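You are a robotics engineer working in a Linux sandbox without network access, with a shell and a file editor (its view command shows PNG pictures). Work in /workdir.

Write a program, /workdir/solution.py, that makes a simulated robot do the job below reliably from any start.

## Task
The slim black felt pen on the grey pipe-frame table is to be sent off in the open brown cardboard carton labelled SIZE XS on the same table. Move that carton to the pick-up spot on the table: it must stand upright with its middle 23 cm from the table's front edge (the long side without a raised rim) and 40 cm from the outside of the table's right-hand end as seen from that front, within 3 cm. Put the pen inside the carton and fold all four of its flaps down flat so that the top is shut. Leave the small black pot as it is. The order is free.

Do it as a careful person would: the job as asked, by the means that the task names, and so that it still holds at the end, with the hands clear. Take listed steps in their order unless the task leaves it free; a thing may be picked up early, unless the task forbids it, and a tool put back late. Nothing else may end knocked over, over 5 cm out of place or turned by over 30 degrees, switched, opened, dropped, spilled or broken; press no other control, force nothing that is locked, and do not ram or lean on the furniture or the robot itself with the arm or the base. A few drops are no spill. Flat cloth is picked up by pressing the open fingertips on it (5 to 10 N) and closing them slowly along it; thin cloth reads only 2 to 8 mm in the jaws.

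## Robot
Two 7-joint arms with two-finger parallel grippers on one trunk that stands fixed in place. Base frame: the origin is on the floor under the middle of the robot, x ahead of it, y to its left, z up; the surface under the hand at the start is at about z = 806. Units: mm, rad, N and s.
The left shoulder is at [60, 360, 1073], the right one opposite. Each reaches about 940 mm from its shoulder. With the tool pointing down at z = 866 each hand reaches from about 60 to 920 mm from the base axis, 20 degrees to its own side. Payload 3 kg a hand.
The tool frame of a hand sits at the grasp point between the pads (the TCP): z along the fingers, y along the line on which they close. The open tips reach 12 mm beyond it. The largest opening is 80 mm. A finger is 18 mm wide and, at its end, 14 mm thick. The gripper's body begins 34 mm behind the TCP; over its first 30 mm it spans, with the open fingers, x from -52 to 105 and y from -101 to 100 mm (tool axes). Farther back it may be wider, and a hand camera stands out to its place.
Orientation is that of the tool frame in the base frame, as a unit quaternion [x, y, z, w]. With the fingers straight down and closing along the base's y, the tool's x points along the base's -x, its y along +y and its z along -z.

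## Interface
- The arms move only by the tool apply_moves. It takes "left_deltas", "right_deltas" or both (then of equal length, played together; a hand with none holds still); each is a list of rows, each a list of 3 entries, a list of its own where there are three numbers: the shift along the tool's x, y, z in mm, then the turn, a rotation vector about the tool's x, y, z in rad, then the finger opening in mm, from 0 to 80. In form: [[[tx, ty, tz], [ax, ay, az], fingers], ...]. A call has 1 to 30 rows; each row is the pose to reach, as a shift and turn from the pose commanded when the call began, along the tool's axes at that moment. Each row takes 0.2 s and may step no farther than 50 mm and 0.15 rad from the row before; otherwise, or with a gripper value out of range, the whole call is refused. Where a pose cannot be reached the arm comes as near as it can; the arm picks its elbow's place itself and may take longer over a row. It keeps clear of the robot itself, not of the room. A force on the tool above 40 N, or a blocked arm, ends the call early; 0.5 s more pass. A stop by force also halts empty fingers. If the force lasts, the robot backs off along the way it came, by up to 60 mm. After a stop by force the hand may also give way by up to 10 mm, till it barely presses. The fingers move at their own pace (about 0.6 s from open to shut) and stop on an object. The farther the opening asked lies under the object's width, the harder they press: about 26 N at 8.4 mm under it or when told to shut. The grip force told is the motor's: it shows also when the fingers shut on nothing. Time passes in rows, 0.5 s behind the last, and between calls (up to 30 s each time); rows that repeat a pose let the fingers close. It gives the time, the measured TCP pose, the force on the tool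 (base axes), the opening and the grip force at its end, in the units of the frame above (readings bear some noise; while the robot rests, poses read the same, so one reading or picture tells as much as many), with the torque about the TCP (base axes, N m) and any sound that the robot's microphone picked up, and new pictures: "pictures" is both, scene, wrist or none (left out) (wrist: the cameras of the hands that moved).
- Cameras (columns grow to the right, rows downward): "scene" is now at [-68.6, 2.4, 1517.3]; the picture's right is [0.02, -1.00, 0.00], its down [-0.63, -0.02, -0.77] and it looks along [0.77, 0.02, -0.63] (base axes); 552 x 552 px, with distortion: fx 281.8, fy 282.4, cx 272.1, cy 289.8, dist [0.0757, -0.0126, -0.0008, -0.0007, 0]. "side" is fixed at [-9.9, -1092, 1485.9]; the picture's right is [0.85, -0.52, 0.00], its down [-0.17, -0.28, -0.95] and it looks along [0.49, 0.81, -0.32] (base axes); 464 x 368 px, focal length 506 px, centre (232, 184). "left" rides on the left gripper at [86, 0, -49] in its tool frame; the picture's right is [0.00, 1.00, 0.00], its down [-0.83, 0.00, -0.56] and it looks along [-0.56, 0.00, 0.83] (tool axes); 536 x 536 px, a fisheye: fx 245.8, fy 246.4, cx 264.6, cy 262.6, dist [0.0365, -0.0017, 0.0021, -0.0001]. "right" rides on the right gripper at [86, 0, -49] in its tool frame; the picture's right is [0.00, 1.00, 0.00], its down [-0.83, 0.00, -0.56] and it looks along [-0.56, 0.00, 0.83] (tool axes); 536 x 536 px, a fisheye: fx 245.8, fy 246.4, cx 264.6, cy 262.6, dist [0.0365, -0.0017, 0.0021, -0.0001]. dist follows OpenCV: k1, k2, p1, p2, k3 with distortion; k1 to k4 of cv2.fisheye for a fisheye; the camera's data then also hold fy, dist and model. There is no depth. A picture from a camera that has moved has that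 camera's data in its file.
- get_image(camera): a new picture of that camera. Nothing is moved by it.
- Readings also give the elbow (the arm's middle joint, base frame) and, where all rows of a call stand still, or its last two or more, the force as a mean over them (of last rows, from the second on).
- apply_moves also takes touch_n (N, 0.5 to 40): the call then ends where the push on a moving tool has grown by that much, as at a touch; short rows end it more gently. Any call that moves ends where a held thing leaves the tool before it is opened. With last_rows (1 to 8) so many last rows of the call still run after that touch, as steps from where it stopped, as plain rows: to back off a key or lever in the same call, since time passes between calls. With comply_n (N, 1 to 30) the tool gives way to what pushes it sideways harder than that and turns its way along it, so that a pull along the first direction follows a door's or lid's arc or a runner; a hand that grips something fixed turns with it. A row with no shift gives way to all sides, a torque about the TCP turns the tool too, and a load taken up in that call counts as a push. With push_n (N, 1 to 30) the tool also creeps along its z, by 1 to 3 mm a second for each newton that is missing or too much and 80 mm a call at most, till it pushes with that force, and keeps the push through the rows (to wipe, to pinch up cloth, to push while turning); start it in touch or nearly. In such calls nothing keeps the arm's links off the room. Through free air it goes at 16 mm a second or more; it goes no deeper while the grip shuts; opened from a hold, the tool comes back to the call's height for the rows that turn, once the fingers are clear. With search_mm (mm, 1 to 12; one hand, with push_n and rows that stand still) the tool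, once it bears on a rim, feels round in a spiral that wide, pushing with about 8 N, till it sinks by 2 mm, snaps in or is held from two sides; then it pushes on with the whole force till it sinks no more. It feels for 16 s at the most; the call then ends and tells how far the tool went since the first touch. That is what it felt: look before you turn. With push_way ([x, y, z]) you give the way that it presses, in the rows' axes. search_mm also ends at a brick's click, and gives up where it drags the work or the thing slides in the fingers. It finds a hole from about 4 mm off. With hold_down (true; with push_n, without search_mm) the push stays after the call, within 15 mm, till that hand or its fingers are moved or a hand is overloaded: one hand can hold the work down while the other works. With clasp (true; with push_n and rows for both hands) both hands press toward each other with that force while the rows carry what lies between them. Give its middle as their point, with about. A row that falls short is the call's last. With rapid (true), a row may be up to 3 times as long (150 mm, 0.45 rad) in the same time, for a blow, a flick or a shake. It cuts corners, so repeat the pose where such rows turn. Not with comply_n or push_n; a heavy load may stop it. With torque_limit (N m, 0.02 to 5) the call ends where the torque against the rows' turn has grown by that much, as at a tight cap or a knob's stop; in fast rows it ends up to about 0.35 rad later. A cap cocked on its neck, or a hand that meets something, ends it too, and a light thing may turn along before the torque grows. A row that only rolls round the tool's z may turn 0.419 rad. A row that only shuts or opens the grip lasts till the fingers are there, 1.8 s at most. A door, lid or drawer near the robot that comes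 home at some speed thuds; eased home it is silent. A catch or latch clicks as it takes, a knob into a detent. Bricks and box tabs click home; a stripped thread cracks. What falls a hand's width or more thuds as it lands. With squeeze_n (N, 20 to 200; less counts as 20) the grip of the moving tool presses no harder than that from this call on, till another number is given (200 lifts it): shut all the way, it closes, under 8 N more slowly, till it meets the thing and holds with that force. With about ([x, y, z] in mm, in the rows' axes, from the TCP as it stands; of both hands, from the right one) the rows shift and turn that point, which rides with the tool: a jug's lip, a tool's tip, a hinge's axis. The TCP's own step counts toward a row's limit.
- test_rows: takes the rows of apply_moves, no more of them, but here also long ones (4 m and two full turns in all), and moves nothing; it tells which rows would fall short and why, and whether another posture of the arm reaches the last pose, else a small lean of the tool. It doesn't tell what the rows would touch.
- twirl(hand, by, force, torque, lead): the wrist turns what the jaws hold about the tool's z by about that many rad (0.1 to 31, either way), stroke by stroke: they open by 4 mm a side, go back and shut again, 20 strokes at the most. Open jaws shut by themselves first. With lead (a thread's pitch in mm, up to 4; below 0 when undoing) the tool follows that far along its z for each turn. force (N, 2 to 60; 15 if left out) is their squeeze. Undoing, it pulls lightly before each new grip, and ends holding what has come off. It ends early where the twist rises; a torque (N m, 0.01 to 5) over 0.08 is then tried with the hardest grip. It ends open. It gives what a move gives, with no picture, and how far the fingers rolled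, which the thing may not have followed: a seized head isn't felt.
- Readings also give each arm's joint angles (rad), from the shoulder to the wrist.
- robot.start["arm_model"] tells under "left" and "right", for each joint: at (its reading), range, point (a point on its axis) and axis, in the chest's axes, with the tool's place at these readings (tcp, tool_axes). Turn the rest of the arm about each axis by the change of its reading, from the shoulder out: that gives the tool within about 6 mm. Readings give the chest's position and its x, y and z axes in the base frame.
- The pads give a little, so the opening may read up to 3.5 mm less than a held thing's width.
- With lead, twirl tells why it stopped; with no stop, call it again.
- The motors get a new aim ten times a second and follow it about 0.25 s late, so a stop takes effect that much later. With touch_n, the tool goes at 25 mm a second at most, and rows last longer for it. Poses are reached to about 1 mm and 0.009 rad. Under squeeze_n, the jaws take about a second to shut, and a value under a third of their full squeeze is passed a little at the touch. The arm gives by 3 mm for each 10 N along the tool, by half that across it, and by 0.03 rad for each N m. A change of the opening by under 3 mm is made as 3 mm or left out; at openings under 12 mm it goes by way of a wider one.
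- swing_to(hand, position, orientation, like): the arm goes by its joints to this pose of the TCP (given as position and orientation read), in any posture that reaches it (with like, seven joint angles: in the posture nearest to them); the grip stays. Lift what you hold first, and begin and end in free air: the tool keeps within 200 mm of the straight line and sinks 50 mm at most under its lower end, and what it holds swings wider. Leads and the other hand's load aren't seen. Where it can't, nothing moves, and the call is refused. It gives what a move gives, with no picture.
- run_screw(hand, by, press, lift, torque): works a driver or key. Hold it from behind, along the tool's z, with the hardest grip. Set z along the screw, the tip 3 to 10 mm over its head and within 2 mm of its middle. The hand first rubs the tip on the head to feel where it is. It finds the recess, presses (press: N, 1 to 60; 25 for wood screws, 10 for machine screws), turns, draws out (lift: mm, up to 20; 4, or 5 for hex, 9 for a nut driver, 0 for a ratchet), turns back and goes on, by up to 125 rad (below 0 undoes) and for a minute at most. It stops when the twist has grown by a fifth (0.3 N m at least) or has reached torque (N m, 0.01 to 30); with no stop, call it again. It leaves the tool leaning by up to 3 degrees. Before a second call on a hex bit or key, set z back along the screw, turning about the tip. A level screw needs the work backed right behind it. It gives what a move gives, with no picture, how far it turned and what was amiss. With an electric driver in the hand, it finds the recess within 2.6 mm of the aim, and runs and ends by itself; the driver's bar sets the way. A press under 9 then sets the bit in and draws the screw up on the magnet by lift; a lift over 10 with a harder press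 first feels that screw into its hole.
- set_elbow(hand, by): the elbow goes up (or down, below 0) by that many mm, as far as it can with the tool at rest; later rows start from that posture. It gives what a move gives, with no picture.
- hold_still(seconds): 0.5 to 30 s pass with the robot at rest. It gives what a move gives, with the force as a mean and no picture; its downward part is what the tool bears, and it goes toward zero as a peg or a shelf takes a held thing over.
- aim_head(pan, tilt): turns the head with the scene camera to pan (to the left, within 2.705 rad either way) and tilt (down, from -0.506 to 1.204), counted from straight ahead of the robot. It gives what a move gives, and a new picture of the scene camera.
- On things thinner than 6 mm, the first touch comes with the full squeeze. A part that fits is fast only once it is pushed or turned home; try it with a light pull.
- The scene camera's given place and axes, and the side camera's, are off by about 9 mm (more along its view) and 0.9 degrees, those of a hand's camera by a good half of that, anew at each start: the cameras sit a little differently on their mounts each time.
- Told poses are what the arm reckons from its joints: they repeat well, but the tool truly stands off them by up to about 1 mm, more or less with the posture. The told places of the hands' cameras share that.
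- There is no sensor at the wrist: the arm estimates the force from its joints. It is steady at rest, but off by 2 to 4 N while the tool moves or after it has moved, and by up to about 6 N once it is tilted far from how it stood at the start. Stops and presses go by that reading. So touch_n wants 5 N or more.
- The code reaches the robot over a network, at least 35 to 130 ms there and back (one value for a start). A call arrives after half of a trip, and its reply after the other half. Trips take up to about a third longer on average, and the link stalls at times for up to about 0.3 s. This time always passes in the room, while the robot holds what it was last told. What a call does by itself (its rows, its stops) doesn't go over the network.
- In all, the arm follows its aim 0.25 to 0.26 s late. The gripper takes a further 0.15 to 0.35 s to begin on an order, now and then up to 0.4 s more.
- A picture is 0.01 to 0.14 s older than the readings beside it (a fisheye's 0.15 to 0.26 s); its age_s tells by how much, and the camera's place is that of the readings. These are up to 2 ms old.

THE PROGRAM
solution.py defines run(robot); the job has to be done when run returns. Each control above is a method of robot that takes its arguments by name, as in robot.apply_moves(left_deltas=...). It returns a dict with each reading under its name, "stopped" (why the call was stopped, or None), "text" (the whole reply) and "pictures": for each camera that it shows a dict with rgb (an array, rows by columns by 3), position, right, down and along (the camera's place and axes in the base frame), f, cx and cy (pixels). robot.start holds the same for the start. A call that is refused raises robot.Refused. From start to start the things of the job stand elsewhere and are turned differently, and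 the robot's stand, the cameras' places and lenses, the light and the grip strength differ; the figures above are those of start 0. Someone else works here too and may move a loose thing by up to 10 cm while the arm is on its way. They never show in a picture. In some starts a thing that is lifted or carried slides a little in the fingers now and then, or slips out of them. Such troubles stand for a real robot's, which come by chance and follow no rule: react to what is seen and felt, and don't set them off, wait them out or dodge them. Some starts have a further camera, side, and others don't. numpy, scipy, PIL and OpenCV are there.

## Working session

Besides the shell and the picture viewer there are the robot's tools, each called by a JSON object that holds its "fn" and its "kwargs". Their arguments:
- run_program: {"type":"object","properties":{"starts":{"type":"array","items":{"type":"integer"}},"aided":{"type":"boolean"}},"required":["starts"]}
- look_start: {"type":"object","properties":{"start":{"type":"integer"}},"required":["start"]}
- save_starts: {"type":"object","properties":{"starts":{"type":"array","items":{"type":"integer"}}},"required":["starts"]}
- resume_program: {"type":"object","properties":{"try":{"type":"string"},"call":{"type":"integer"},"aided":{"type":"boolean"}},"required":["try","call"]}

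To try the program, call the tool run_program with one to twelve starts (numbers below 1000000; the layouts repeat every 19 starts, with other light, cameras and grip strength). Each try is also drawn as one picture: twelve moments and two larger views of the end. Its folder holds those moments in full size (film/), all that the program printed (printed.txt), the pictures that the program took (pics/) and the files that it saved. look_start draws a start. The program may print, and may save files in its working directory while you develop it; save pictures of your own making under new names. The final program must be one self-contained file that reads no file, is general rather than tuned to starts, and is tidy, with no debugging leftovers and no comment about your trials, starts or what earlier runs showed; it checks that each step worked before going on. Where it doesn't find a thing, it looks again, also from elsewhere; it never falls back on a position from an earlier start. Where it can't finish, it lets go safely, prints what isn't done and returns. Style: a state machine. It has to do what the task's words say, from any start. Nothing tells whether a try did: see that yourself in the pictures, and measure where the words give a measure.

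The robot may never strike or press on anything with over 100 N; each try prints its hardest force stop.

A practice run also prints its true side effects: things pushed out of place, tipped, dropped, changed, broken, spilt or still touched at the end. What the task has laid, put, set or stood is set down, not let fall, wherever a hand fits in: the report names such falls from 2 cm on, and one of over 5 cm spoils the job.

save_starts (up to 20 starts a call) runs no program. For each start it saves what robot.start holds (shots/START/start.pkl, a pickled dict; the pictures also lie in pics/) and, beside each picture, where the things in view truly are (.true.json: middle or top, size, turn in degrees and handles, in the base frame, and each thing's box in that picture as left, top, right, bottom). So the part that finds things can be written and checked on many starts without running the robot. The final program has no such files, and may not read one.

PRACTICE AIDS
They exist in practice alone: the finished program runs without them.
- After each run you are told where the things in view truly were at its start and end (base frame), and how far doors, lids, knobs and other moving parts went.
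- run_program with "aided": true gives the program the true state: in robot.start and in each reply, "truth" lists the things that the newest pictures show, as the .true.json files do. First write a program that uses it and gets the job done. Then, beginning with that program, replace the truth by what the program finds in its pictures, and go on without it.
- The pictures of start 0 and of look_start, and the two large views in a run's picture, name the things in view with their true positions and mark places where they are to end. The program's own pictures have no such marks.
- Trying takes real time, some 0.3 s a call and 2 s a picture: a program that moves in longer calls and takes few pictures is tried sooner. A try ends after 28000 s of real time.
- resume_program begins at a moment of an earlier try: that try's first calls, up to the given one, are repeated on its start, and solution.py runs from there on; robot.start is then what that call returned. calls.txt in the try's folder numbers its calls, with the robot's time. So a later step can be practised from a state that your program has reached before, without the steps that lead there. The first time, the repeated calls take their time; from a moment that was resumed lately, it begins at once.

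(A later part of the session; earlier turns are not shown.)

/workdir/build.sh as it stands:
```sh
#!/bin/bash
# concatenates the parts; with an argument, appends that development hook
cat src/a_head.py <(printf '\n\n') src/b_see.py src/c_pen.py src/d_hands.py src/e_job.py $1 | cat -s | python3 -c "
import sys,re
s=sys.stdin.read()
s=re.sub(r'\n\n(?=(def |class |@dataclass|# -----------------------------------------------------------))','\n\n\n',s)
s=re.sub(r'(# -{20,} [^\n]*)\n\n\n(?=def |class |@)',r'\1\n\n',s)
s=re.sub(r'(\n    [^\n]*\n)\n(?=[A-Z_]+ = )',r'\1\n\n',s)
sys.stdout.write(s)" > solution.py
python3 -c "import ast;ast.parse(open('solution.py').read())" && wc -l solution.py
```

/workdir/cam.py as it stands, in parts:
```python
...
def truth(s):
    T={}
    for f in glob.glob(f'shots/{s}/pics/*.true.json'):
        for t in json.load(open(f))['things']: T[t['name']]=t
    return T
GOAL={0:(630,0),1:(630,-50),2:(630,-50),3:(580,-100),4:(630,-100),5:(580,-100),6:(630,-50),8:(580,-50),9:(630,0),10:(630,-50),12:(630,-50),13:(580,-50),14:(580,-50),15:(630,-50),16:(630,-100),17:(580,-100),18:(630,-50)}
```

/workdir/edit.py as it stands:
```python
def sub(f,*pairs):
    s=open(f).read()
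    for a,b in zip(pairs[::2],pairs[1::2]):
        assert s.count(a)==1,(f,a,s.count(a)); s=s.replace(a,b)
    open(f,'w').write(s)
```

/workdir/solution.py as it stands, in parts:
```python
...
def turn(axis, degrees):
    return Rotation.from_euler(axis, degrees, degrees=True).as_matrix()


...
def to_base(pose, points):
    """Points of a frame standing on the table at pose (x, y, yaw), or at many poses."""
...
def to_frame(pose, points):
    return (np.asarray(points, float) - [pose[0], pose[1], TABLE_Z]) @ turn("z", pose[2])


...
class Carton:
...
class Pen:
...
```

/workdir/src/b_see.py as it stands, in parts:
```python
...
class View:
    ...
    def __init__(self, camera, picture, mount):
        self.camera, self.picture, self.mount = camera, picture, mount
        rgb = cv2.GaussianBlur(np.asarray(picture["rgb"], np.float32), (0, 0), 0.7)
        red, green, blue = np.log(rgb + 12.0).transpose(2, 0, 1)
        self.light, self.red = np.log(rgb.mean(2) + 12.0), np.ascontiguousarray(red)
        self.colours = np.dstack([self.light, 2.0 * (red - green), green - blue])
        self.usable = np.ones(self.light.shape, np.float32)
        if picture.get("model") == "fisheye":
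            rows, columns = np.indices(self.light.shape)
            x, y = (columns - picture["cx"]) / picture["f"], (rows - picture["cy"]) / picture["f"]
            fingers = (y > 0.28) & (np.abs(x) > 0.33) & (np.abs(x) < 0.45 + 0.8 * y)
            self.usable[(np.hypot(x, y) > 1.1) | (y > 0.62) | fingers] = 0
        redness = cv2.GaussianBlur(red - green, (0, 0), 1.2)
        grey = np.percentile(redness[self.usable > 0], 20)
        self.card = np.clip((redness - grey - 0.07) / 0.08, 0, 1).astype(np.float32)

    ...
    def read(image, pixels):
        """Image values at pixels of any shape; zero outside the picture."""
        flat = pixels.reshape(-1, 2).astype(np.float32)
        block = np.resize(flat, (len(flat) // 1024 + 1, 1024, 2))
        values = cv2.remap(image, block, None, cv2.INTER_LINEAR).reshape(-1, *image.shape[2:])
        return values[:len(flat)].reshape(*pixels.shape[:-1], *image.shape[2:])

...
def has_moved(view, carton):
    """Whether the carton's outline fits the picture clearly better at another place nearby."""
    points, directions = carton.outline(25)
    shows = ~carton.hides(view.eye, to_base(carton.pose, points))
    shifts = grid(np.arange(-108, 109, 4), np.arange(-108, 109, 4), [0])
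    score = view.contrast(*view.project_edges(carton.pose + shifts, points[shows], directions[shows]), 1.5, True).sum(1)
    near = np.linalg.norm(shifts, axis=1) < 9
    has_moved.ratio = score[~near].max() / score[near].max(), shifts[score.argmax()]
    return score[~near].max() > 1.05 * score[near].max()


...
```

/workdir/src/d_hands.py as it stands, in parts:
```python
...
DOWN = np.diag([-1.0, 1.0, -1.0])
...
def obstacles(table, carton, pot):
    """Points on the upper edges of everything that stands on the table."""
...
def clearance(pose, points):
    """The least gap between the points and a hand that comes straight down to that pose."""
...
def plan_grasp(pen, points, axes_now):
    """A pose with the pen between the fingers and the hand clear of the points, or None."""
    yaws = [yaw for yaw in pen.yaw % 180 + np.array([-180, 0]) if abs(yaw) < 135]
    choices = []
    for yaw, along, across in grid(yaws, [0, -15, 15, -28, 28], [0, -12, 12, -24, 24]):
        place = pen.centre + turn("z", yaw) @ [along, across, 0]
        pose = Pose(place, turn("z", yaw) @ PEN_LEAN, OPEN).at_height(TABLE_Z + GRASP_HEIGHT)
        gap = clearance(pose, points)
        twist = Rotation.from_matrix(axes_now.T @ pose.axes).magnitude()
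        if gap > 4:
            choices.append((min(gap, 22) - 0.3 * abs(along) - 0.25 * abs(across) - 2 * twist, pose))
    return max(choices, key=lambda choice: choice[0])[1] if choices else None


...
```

{"fn": "run_program", "kwargs": {"starts": [38,39,40,41,42,43,44,45]}}

```text
start 38: the program ran to its end; ended at 172 s after 84 calls; force stops 0; side effects: none; picture: runs/012_start38/film.png
truly, at the start (base frame, mm): packing carton middle [632.0, -164.0, 913.0], turned -90.0 degrees; pipe table top [630.0, -120.0, 806.0], turned -90.0 degrees; slim felt pen middle [593.0, 532.0, 813.0], turned -178.0 degrees; left flap middle [632.0, 50.0, 1003.0], turned to 198.1 degrees (shut 0.0, open 112.0); right flap middle [632.0, -378.0, 1003.0], turned to 198.1 degrees (shut 0.0, open 112.0); front flap middle [485.0, -164.0, 1076.0], turned to 114.0 degrees (shut 0.0, open 112.0); back flap middle [779.0, -164.0, 1076.0], turned to 114.0 degrees (shut 0.0, open 112.0)
truly, at the end (base frame, mm): packing carton middle [632.0, -6.0, 913.0], turned -90.0 degrees; slim felt pen middle [643.0, 32.0, 819.0], turned 180.0 degrees; left flap middle [633.0, 94.0, 1019.0], turned to -0.0 degrees (shut 0.0, open 112.0); right flap middle [631.0, -105.0, 1019.0], turned to -0.0 degrees (shut 0.0, open 112.0); front flap middle [571.0, -6.0, 1023.0], turned to -0.0 degrees (shut 0.0, open 112.0); back flap middle [693.0, -6.0, 1023.0], turned to -0.0 degrees (shut 0.0, open 112.0)
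truly, parts that move: left flap turns from 0 (shut) to 112 (open) degrees: 198.1 at the start, -0 to 198.3 on the way, -0 at the end; right flap turns from 0 (shut) to 112 (open) degrees: 198.1 at the start, -0 to 198.4 on the way, -0 at the end; front flap turns from 0 (shut) to 112 (open) degrees: 114 at the start, -0 to 116.6 on the way, -0 at the end; back flap turns from 0 (shut) to 112 (open) degrees: 114 at the start, -0 to 114.3 on the way, -0 at the end
Done: the shut carton with the pen stands 7 mm from the pick-up spot.

start 39: the program ran to its end; ended at 164 s after 85 calls; force stops 0; side effects: none; picture: runs/012_start39/film.png
truly, at the start (base frame, mm): packing carton middle [591.0, -145.0, 913.0], turned -90.0 degrees; pipe table top [630.0, -170.0, 806.0], turned -90.0 degrees; slim felt pen middle [553.0, 447.0, 813.0], turned -176.0 degrees; left flap middle [591.0, 69.0, 1003.0], turned to 198.1 degrees (shut 0.0, open 112.0); right flap middle [591.0, -359.0, 1003.0], turned to 198.1 degrees (shut 0.0, open 112.0); front flap middle [444.0, -145.0, 1076.0], turned to 114.0 degrees (shut 0.0, open 112.0); back flap middle [738.0, -145.0, 1076.0], turned to 114.0 degrees (shut 0.0, open 112.0)
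truly, at the end (base frame, mm): packing carton middle [629.0, -52.0, 913.0], turned -90.0 degrees; slim felt pen middle [641.0, -12.0, 819.0], turned -180.0 degrees; left flap middle [629.0, 47.0, 1019.0], turned to -0.0 degrees (shut 0.0, open 112.0); right flap middle [628.0, -152.0, 1019.0], turned to -0.0 degrees (shut 0.0, open 112.0); front flap middle [568.0, -52.0, 1023.0], turned to -0.0 degrees (shut 0.0, open 112.0); back flap middle [690.0, -52.0, 1023.0], turned to -0.0 degrees (shut 0.0, open 112.0)
truly, parts that move: left flap turns from 0 (shut) to 112 (open) degrees: 198.1 at the start, -0 to 198.3 on the way, -0 at the end; right flap turns from 0 (shut) to 112 (open) degrees: 198.1 at the start, -0 to 198.5 on the way, -0 at the end; front flap turns from 0 (shut) to 112 (open) degrees: 114 at the start, -0 to 118.4 on the way, -0 at the end; back flap turns from 0 (shut) to 112 (open) degrees: 114 at the start, -0 to 114.3 on the way, -0 at the end
Done: the shut carton with the pen stands 3 mm from the pick-up spot.

start 40: the program ran to its end; ended at 174 s after 85 calls; force stops 0; side effects: none; picture: runs/012_start40/film.png
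truly, at the start (base frame, mm): packing carton middle [735.0, -35.0, 913.0], turned -90.0 degrees; pipe table top [630.0, -170.0, 806.0], turned -90.0 degrees; slim felt pen middle [670.0, 390.0, 813.0], turned -50.0 degrees; left flap middle [735.0, 179.0, 1003.0], turned to 198.1 degrees (shut 0.0, open 112.0); right flap middle [735.0, -249.0, 1003.0], turned to 198.1 degrees (shut 0.0, open 112.0); front flap middle [588.0, -35.0, 1076.0], turned to 114.0 degrees (shut 0.0, open 112.0); back flap middle [882.0, -35.0, 1076.0], turned to 114.0 degrees (shut 0.0, open 112.0)
truly, at the end (base frame, mm): packing carton middle [628.0, -50.0, 913.0], turned -90.0 degrees; pipe table top [630.0, -170.0, 806.0], turned -90.0 degrees; slim felt pen middle [637.0, -11.0, 819.0], turned 0.0 degrees; left flap middle [628.0, 49.0, 1019.0], turned to -0.0 degrees (shut 0.0, open 112.0); right flap middle [627.0, -150.0, 1019.0], turned to -0.0 degrees (shut 0.0, open 112.0); front flap middle [567.0, -50.0, 1023.0], turned to -0.0 degrees (shut 0.0, open 112.0); back flap middle [689.0, -50.0, 1023.0], turned to -0.0 degrees (shut 0.0, open 112.0)
truly, parts that move: left flap turns from 0 (shut) to 112 (open) degrees: 198.1 at the start, -0 to 198.3 on the way, -0 at the end; right flap turns from 0 (shut) to 112 (open) degrees: 198.1 at the start, -0 to 198.4 on the way, -0 at the end; front flap turns from 0 (shut) to 112 (open) degrees: 114 at the start, -0 to 117.7 on the way, -0 at the end; back flap turns from 0 (shut) to 112 (open) degrees: 114 at the start, -0 to 114.3 on the way, -0 at the end
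Done: the shut carton with the pen stands 2 mm from the pick-up spot.

start 41: the program ran to its end; ended at 171 s after 86 calls; force stops 0; side effects: none; picture: runs/012_start41/film.png
truly, at the start (base frame, mm): packing carton middle [674.0, -190.0, 913.0], turned -90.0 degrees; pipe table top [580.0, -220.0, 806.0], turned -90.0 degrees; slim felt pen middle [470.0, 324.0, 813.0], turned -80.0 degrees; left flap middle [674.0, 24.0, 1003.0], turned to 198.1 degrees (shut 0.0, open 112.0); right flap middle [674.0, -404.0, 1003.0], turned to 198.1 degrees (shut 0.0, open 112.0); front flap middle [527.0, -190.0, 1076.0], turned to 114.0 degrees (shut 0.0, open 112.0); back flap middle [821.0, -190.0, 1076.0], turned to 114.0 degrees (shut 0.0, open 112.0)
truly, at the end (base frame, mm): packing carton middle [577.0, -106.0, 913.0], turned -90.0 degrees; slim felt pen middle [588.0, -67.0, 819.0], turned 1.0 degrees; left flap middle [577.0, -6.0, 1019.0], turned to -0.0 degrees (shut 0.0, open 112.0); front flap middle [516.0, -106.0, 1023.0], turned to -0.0 degrees (shut 0.0, open 112.0); back flap middle [638.0, -106.0, 1023.0], turned to -0.0 degrees (shut 0.0, open 112.0)
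truly, parts that move: left flap turns from 0 (shut) to 112 (open) degrees: 198.1 at the start, -0 to 198.2 on the way, -0 at the end; right flap turns from 0 (shut) to 112 (open) degrees: 198.1 at the start, -0 to 198.4 on the way, -0 at the end; front flap turns from 0 (shut) to 112 (open) degrees: 114 at the start, -0 to 114.4 on the way, -0 at the end; back flap turns from 0 (shut) to 112 (open) degrees: 114 at the start, -0 to 114.3 on the way, -0 at the end
Done: the shut carton with the pen stands 7 mm from the pick-up spot.

start 42: the program ran to its end; ended at 170 s after 85 calls; force stops 0; side effects: none; picture: runs/012_start42/film.png
truly, at the start (base frame, mm): packing carton middle [578.0, -180.0, 913.0], turned -90.0 degrees; pipe table top [630.0, -220.0, 806.0], turned -90.0 degrees; slim felt pen middle [642.0, 395.0, 813.0], turned 38.0 degrees; left flap middle [578.0, 34.0, 1003.0], turned to 198.1 degrees (shut 0.0, open 112.0); right flap middle [578.0, -394.0, 1003.0], turned to 198.1 degrees (shut 0.0, open 112.0); front flap middle [431.0, -180.0, 1076.0], turned to 114.0 degrees (shut 0.0, open 112.0); back flap middle [725.0, -180.0, 1076.0], turned to 114.0 degrees (shut 0.0, open 112.0)
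truly, at the end (base frame, mm): packing carton middle [626.0, -103.0, 913.0], turned -91.0 degrees; slim felt pen middle [637.0, -65.0, 819.0], turned -1.0 degrees; left flap middle [627.0, -3.0, 1019.0], turned to -0.0 degrees (shut 0.0, open 112.0); right flap middle [625.0, -202.0, 1019.0], turned to -0.0 degrees (shut 0.0, open 112.0); front flap middle [565.0, -102.0, 1023.0], turned to -0.0 degrees (shut 0.0, open 112.0); back flap middle [687.0, -103.0, 1023.0], turned to -0.0 degrees (shut 0.0, open 112.0)
truly, parts that move: left flap turns from 0 (shut) to 112 (open) degrees: 198.1 at the start, -0 to 198.3 on the way, -0 at the end; right flap turns from 0 (shut) to 112 (open) degrees: 198.1 at the start, -0 to 198.5 on the way, -0 at the end; front flap turns from 0 (shut) to 112 (open) degrees: 114 at the start, -0 to 124 on the way, -0 at the end; back flap turns from 0 (shut) to 112 (open) degrees: 114 at the start, -0 to 114.3 on the way, -0 at the end
Done: the shut carton with the pen stands 5 mm from the pick-up spot.

start 43: the program ran to its end; ended at 33 s after 20 calls; force stops 0; side effects: none; picture: runs/012_start43/film.png
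truly, at the start (base frame, mm): packing carton middle [554.0, -236.0, 913.0], turned -90.0 degrees; pipe table top [580.0, -220.0, 806.0], turned -90.0 degrees; slim felt pen middle [426.0, 532.0, 813.0], turned 40.0 degrees; left flap middle [554.0, -22.0, 1003.0], turned to 198.1 degrees (shut 0.0, open 112.0); right flap middle [554.0, -450.0, 1003.0], turned to 198.1 degrees (shut 0.0, open 112.0); front flap middle [407.0, -236.0, 1076.0], turned to 114.0 degrees (shut 0.0, open 112.0); back flap middle [701.0, -236.0, 1076.0], turned to 114.0 degrees (shut 0.0, open 112.0)
truly, at the end (base frame, mm): packing carton middle [580.0, -103.0, 913.0], turned -90.0 degrees; pipe table top [580.0, -220.0, 806.0], turned -90.0 degrees; slim felt pen middle [426.0, 532.0, 813.0], turned 40.0 degrees; left flap middle [581.0, 111.0, 1002.0], turned to 198.2 degrees (shut 0.0, open 112.0); right flap middle [578.0, -317.0, 1002.0], turned to 198.2 degrees (shut 0.0, open 112.0); front flap middle [433.0, -102.0, 1076.0], turned to 114.1 degrees (shut 0.0, open 112.0); back flap middle [726.0, -104.0, 1076.0], turned to 114.1 degrees (shut 0.0, open 112.0)
truly, parts that move: left flap turns from 0 (shut) to 112 (open) degrees: 198.1 at the start, 198.1 to 198.2 on the way, 198.2 at the end; right flap turns from 0 (shut) to 112 (open) degrees: 198.1 at the start, 198.1 to 198.2 on the way, 198.2 at the end; front flap turns from 0 (shut) to 112 (open) degrees: 114 at the start, 114 to 114.1 on the way, 114.1 at the end; back flap turns from 0 (shut) to 112 (open) degrees: 114 at the start, 114 to 114.1 on the way, 114.1 at the end
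Not done: the pen is not in the carton; the left flap is not shut; the right flap is not shut; the back flap is not shut; the front flap is not shut.

start 44: the program ran to its end; ended at 187 s after 95 calls; force stops 0; side effects: none; picture: runs/012_start44/film.png
truly, at the start (base frame, mm): packing carton middle [560.0, -168.0, 913.0], turned -90.0 degrees; pipe table top [630.0, -170.0, 806.0], turned -90.0 degrees; slim felt pen middle [571.0, 517.0, 813.0], turned -170.0 degrees; left flap middle [560.0, 46.0, 1003.0], turned to 198.1 degrees (shut 0.0, open 112.0); right flap middle [560.0, -382.0, 1003.0], turned to 198.1 degrees (shut 0.0, open 112.0); front flap middle [413.0, -168.0, 1076.0], turned to 114.0 degrees (shut 0.0, open 112.0); back flap middle [707.0, -168.0, 1076.0], turned to 114.0 degrees (shut 0.0, open 112.0)
truly, at the end (base frame, mm): packing carton middle [628.0, -53.0, 913.0], turned -90.0 degrees; slim felt pen middle [652.0, -20.0, 819.0], turned -180.0 degrees; left flap middle [628.0, 46.0, 1019.0], turned to -0.0 degrees (shut 0.0, open 112.0); right flap middle [628.0, -153.0, 1019.0], turned to -0.0 degrees (shut 0.0, open 112.0); front flap middle [567.0, -53.0, 1023.0], turned to -0.0 degrees (shut 0.0, open 112.0); back flap middle [689.0, -53.0, 1023.0], turned to -0.0 degrees (shut 0.0, open 112.0)
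truly, parts that move: left flap turns from 0 (shut) to 112 (open) degrees: 198.1 at the start, -0 to 198.3 on the way, -0 at the end; right flap turns from 0 (shut) to 112 (open) degrees: 198.1 at the start, -0 to 198.4 on the way, -0 at the end; front flap turns from 0 (shut) to 112 (open) degrees: 114 at the start, -0 to 120.2 on the way, -0 at the end; back flap turns from 0 (shut) to 112 (open) degrees: 114 at the start, -0 to 114.3 on the way, -0 at the end
Looking again, as the pen is not where it was.
Done: the shut carton with the pen stands 4 mm from the pick-up spot.

start 45: the program ran to its end; ended at 196 s after 99 calls; force stops 0; side effects: none; picture: runs/012_start45/film.png
truly, at the start (base frame, mm): packing carton middle [698.0, -116.0, 913.0], turned -90.0 degrees; slim felt pen middle [535.0, 350.0, 813.0], turned -153.0 degrees; left flap middle [698.0, 98.0, 1003.0], turned to 198.1 degrees (shut 0.0, open 112.0); right flap middle [698.0, -330.0, 1003.0], turned to 198.1 degrees (shut 0.0, open 112.0); front flap middle [551.0, -116.0, 1076.0], turned to 114.0 degrees (shut 0.0, open 112.0); back flap middle [845.0, -116.0, 1076.0], turned to 114.0 degrees (shut 0.0, open 112.0)
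truly, at the end (base frame, mm): packing carton middle [631.0, -97.0, 913.0], turned -90.0 degrees; slim felt pen middle [639.0, -57.0, 819.0], turned 180.0 degrees; left flap middle [631.0, 3.0, 1019.0], turned to -0.0 degrees (shut 0.0, open 112.0); right flap middle [631.0, -196.0, 1019.0], turned to -0.0 degrees (shut 0.0, open 112.0); front flap middle [570.0, -97.0, 1023.0], turned to -0.0 degrees (shut 0.0, open 112.0); back flap middle [692.0, -97.0, 1023.0], turned to -0.0 degrees (shut 0.0, open 112.0)
truly, parts that move: left flap turns from 0 (shut) to 112 (open) degrees: 198.1 at the start, -0 to 198.4 on the way, -0 at the end; right flap turns from 0 (shut) to 112 (open) degrees: 198.1 at the start, -0 to 198.5 on the way, -0 at the end; front flap turns from 0 (shut) to 112 (open) degrees: 114 at the start, -0 to 123.6 on the way, -0 at the end; back flap turns from 0 (shut) to 112 (open) degrees: 114 at the start, -0 to 114.4 on the way, -0 at the end
Done: the shut carton with the pen stands 2 mm from the pick-up spot.
```

```bash
cd /workdir && grep -h -e '->' -e ' pen ' runs/012_start43/log.txt | cut -c1-150; echo 44; grep -h -B1 -e ' pen ' runs/012_start44/log.txt | cut -c1-130; echo 45; grep -h -e '->' -e ' pen ' runs/012_start45/log.txt | head -20| cut -c1-150; grep -h moved runs/012*/log.txt | sed 's/np.float32//;s/array//' | sort -k3 | tail -8; grep -h False runs/012*/log.txt | grep -v moved | grep -v 'changed by as much' | cut -c1-220
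```

```text
survey -> choose
choose -> move_carton
move_carton -> survey
survey -> choose
   pen Pen(centre=array([424.8, 532.5, 812.5]), yaw=np.float64(-139.82767574159422)) 0.96
choose -> reach_pen
reach_pen -> make_room
make_room -> give_up
give_up -> None
44
survey -> choose
   pen Pen(centre=array([570. , 513. , 812.5]), yaw=np.float64(-170.41402928075723)) 0.84
--
   t=35.7 True  left [570.2 513.7 951.3] err [ 0.2  0.7 -0.2] F [1.2, 1.8, 0.8] w 79.9 q [ 0.   0.2 -0.3  2.1  0.1  1.1 -0.2]
   pen Pen(centre=array([572.1, 515.9, 812.5]), yaw=np.float64(-170.38153723929207)) 1.00
   t=40.1 True  left [571.4 515.3 866.8] err [-0.7 -0.6  0.3] F [0.0, 0.5, 1.1] w 79.9 q [ 0.   0.4 -0.3  2.1  0.1  0.9 -0.2]
   pen Pen(centre=array([619.7, 492.6, 812.5]), yaw=np.float64(-170.97459651733038)) 1.00
--
survey -> choose
   pen Pen(centre=array([633.7, 489.9, 812.5]), yaw=np.float64(-171.17719752421195)) 0.73
--
   t=51.1 True  left [618.5 486.5 951.7] err [-0.4 -1.1  0.2] F [0.5, 1.6, 0.4] w 79.9 q [ 0.1  0.3 -0.3  1.9  0.1  1.1 -0.1]
   pen Pen(centre=array([633. , 492. , 812.5]), yaw=np.float64(-170.88079904383133)) 1.00
   t=55.4 True  left [618.6 490.2 866.4] err [ 0.4  0.5 -0.1] F [1.6, 2.1, 1.2] w 79.9 q [ 0.1  0.5 -0.3  1.9  0.2  1.  -0.2]
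   pen Pen(centre=array([633.5, 491.9, 812.5]), yaw=np.float64(-170.67757086979773)) 1.00
--
   t=89.7 True  left [ 638.3  -20.8 1075.9] err [ 0.3 -0.  -1. ] F [1.3, 1.1, -1.1] w 79.9 q [0.5 0.6 0.  1.1 0.1 1.6 0.5]
   pen Pen(centre=array([653.4, -22.3, 812.5]), yaw=np.float64(179.9745943977515)) 0.84
45
survey -> choose
choose -> move_carton
move_carton -> survey
survey -> choose
   pen Pen(centre=array([533. , 350.8, 812.5]), yaw=np.float64(-152.56301669623628)) 0.87
choose -> reach_pen
   pen Pen(centre=array([536.2, 355.8, 812.5]), yaw=np.float64(-152.80994432805542)) 0.99
   pen Pen(centre=array([537.5, 356.6, 812.5]), yaw=np.float64(-152.8781535056116)) 0.99
reach_pen -> pick_pen
pick_pen -> carry_pen
carry_pen -> place_pen
   pen Pen(centre=array([649.9, -42.6, 812.5]), yaw=np.float64(-179.66174623881128)) 0.73
place_pen -> survey
survey -> choose
choose -> move_carton
move_carton -> survey
survey -> choose
choose -> fold_flap
fold_flap -> survey
survey -> choose
   moved False ((0.8512268), ([4., 0., 0.]))
   moved False ((0.8547452), ([0., 0., 0.]))
   moved False ((0.8649861), ([-4.,  0.,  0.]))
   moved False ((0.8834969), ([0., 0., 0.]))
   moved False ((0.90994406), ([4., 0., 0.]))
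   moved False ((0.93180794), ([0., 4., 0.]))
   moved False ((0.9348076), ([0., 0., 0.]))
   moved False ((0.9403813), ([-4.,  4.,  0.]))
```

```bash
cd /workdir && grep -A22 'pick_pen ->' runs/012_start45/log.txt | cut -c1-230; grep -h -A12 'carry_pen ->' runs/012_start42/log.txt | cut -c1-200
```

```text
pick_pen -> carry_pen
   t=48.6 True  left [ 650.6  313.6 1077.3] err [-0.7  1.1  0.3] F [0.7, 1.2, 0.3] w 12.5 q [ 0.1  0.3 -0.   1.7  0.   1.4  0.1]
   moved False (np.float32(0.8281521), array([0., 4., 0.]))
carry_pen -> place_pen
   t=53.3 True  left [ 651.7  -50.4 1076.1] err [-0.9 -0.9 -1.2] F [0.9, 1.1, 0.1] w 12.5 q [0.5 0.8 0.1 0.8 0.  1.7 0.6]
   moved False (np.float32(0.8309735), array([0., 4., 0.]))
   t=64.0 True  left [652.7 -48.4 847.5] err [0.1 1.1 0. ] F [-1.2, -0.2, 0.0] w 12.5 q [0.5 0.9 0.1 1.2 0.  1.2 0.6]
   t=67.7 False stopped in row 16 (left hand): the force on the tool changed by as much as was asked; the  left [652.7 -48.5 829.3] err [ 0.  -0.1  7.8] F [0.1, -0.1, 2.0] w 12.5 q [0.5 1.  0.1 1.2 0.  1.2 0.6]
   t=69.1 True  left [653.  -48.4 830.4] err [0.3 0.1 0.1] F [0.3, -0.4, 1.5] w 40.5 q [0.5 1.  0.1 1.2 0.  1.2 0.6]
   t=71.9 True  left [ 653.3  -49.1 1077.3] err [0.7 0.4 0. ] F [0.4, -0.6, -0.9] w 80.1 q [0.5 0.8 0.1 0.8 0.  1.7 0.6]
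   pen Pen(centre=array([649.9, -42.6, 812.5]), yaw=np.float64(-179.66174623881128)) 0.73
   t=74.8 True  left [ 651.2  313.6 1079.3] err [0.6 0.  2. ] F [0.9, -2.2, 0.2] w 80.1 q [ 0.1  0.3 -0.   1.6  0.   1.5  0.1]
place_pen -> survey
   t=76.0 True  left [ 650.6  313.  1164.2] err [-0.6 -0.6 -0.8] F [0.4, 0.0, -1.3] w 80.1 q [ 0.1  0.3 -0.   1.4  0.   1.7  0.1]
   t=78.5 True  left [ 480.3  329.  1289.8] err [ 0.3 -1.  -0.2] F [-0.8, -0.1, -0.5] w 80.1 q [ 0.1 -0.4 -0.   1.9 -0.   1.6  0.1] right [ 480.2 -329.9 1290. ] err [0.2 0.1 0. ] F [0.6, 0.4, -1.0] w 80.1 q [ 0.  -0.4  0.   1.9  0
   look Carton(pose=array([641.2, -87.6,   0.3]), angles=array([198.2, 197.7, 116.7, 124.7])) [0.78, 0.74] [ 402.6 -497.6    0. ]
survey -> choose
choose -> move_carton
   t=83.7 True  left [ 640.4   48.8 1163.9] err [-0.2  1.4 -1.1] F [-0.7, -1.3, 0.2] w 80.1 q [ 0.3  0.3  0.1  1.5  0.1  1.3 -1.1] right [ 642.1 -223.  1165.6] err [ 0.3 -0.4  0.6] F [-2.2, -1.0, 0.8] w 80.1 q [ 0.2  0.1 -0.   1.7
   look Carton(pose=array([641.3, -89.4,   0.2]), angles=array([197.2, 202.2, 108.5, 122.3])) [0.78, 0.67] [ 402.7 -498.1   -0. ]
   t=89.4 True  left [ 640.7   30.2 1067.2] err [-0.3 -0.4  0.2] F [0.2, 1.1, -0.2] w 80.1 q [ 0.3  0.3  0.2  1.7  0.1  1.1 -1.1] right [ 641.4 -209.3 1067. ] err [-0.3  0.1  0. ] F [-1.0, -0.1, -0.4] w 80.1 q [ 0.2  0.1  0.   1.9
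   moved False (np.float32(0.7903191), array([0., 0., 0.]))
   t=92.6 True  left [ 640.5   30.8 1003.9] err [-0.5  0.2 -0.1] F [0.7, -0.6, 1.4] w 80.1 q [ 0.3  0.4  0.2  1.8  0.1  0.9 -1.1] right [ 641.7 -210.2 1004.1] err [ 0.  -0.8  0.1] F [1.2, 0.6, 1.7] w 80.1 q [ 0.2  0.2  0.   2.   0
carry_pen -> place_pen
   t=54.2 True  left [ 634.6  -66.9 1076.3] err [-2.8  0.1 -1. ] F [-0.3, 0.6, -0.2] w 12.2 q [0.5 0.8 0.1 0.9 0.  1.7 0.6]
   moved False (np.float32(0.8145233), array([4., 0., 0.]))
   t=65.0 True  left [636.5 -66.4 847.5] err [-0.9  0.6  0. ] F [0.9, 2.4, -1.1] w 12.2 q [0.5 0.9 0.1 1.2 0.1 1.2 0.6]
   t=69.1 False stopped in row 18 (left hand): the force on the tool changed by as much as was asked; the  left [636.4 -66.3 826.7] err [-0.1  0.1  5.2] F [0.8, 1.2, 0.5] w 12.2 q [0.6 0.9 0.1 1.2 0.1
   t=70.1 True  left [636.2 -66.4 827.8] err [-0.2 -0.1  0.1] F [-0.3, 1.6, -0.8] w 40.2 q [0.6 0.9 0.1 1.2 0.1 1.2 0.6]
   t=72.8 True  left [ 638.   -66.9 1077.1] err [ 0.6  0.1 -0.2] F [1.0, 2.3, -0.7] w 80.0 q [0.5 0.8 0.1 0.9 0.1 1.7 0.6]
   pen Pen(centre=array([639.6, -63.8, 812.5]), yaw=np.float64(179.84401711871735)) 0.96
   t=76.6 True  left [ 641.4  293.1 1078.1] err [ 1.1 -1.4  0.8] F [-0.3, 0.6, -1.6] w 80.0 q [ 0.2  0.2 -0.1  1.7  0.   1.4  0.1]
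place_pen -> survey
   t=78.6 True  left [ 641.5  294.1 1164.6] err [ 0.1  1.  -0.4] F [0.0, 1.0, 0.6] w 80.0 q [ 0.2  0.2 -0.1  1.5  0.   1.6  0.1]
   t=80.5 True  left [ 480.4  330.9 1290.6] err [0.4 0.9 0.6] F [0.2, 1.6, 0.6] w 80.0 q [ 0.1 -0.4 -0.1  1.9 -0.   1.6  0.1] right [ 480.3 -329.1 1290.3] err [0.3 0.9 0.3] F [-0.7, 0.7, 0.1] w 80.0 q
   look Carton(pose=array([ 625.8, -105.4,   -0.6]), angles=array([198.5, 196.9, 116.6, 124.5])) [0.66, 0.72] [ 400.2 -502.2    0. ]
```

```bash
cd /workdir && python3 - <<'E'
from edit import sub
sub('src/d_hands.py','abs(yaw) < 135','abs(yaw) < 150')
sub('src/b_see.py','axis=1) < 9','axis=1) < 13')
E
./build.sh; cat > t_plan.py <<'E'
import sys
exec(open('solution.py').read().split('# development log')[0])
import cam
cam.GOAL.update({7:(630,-100),11:(580,-50)})
POT={0:(372,983),1:(428,1008),2:(407,1020),3:(288,1023),4:(320,1023),5:(372,975),6:(329,1024),7:(319,1022),8:(312,1024),9:(360,1080),10:(372,1069),11:(365,1076),12:(310,1015),13:(371,1074),14:(370,982),15:(413,1010),16:(369,1068),17:(415,1016),18:(324,1022)}
rng=np.random.default_rng(0); tot=collections.Counter()
for s in range(19):
    g=np.array(cam.GOAL[s],float); table=np.r_[g-[230,400],0]; c=Carton(np.r_[g,0],np.array([198,198,114,114.])); up=Carton(np.r_[g,0],np.array([95,198,114,114.]))
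    pot=to_base(table,[*POT[s],23]); p=cam.truth(s)['slim felt pen']; pen=Pen(np.array(p['centre']),p['yaw'])
    O=obstacles(table,c,pot); O2=obstacles(table,up,pot); G=plan_grasp(pen,O,DOWN); res=collections.Counter()
    for k in range(30):
        a=rng.uniform(0,6.283); q=Pen(pen.centre+rng.uniform(40,100)*np.array([np.cos(a),np.sin(a),0]),pen.yaw)
        e=to_frame(table,q.centre+np.outer([-65,0,65],turn('z',q.yaw)[:,0]))
        if (e[:,0]<20).any() or (e[:,0]>450).any() or (e[:,1]>1112).any() or np.linalg.norm(e[:,:2]-POT[s],axis=1).min()<45: continue
        res['ok' if plan_grasp(q,O,DOWN) else 'flap' if plan_grasp(q,O2,DOWN) else 'none']+=1
    tot+=res
    print(s,None if G is None else (np.round((G.place-pen.centre)[:2]),round(float(np.degrees(np.arctan2(-G.axes[1,0],-G.axes[0,0])))),round(clearance(G,O))),dict(res))
print(tot)
E
python3 t_plan.py
```

```text
960 solution.py
0 (array([0., 0.]), 2, 68) {'ok': 29}
1 (array([0., 0.]), 4, 110) {'ok': 25}
2 (array([0., 0.]), -50, 26) {'ok': 30}
3 (array([0., 0.]), -80, 41) {'ok': 29}
4 (array([0., 0.]), 38, 47) {'ok': 28}
5 (array([-21., -18.]), -140, 21) {'ok': 9}
6 (array([0., 0.]), 10, 37) {'ok': 24, 'none': 5}
7 (array([0., 0.]), 27, 57) {'ok': 24}
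8 (array([0., 0.]), -56, 42) {'ok': 21}
9 (array([0., 0.]), -48, 55) {'ok': 30}
10 (array([0., 0.]), 55, 58) {'ok': 30}
11 (array([0., 0.]), 28, 80) {'ok': 17}
12 (array([0., 0.]), 96, 29) {'ok': 26}
13 (array([0., 0.]), -68, 39) {'ok': 26}
14 (array([  0., -12.]), 0, 19) {'none': 4, 'ok': 13}
15 (array([-1., 24.]), 3, 27) {'flap': 7, 'ok': 7}
16 (array([0., 0.]), 22, 97) {'ok': 13}
17 (array([0., 0.]), -43, 43) {'ok': 30}
18 (array([0., 0.]), 57, 21) {'ok': 21}
Counter({'ok': 432, 'none': 9, 'flap': 7})
```

```bash
cd /workdir && ./build.sh exp/hook.py
```

```text
981 solution.py
```

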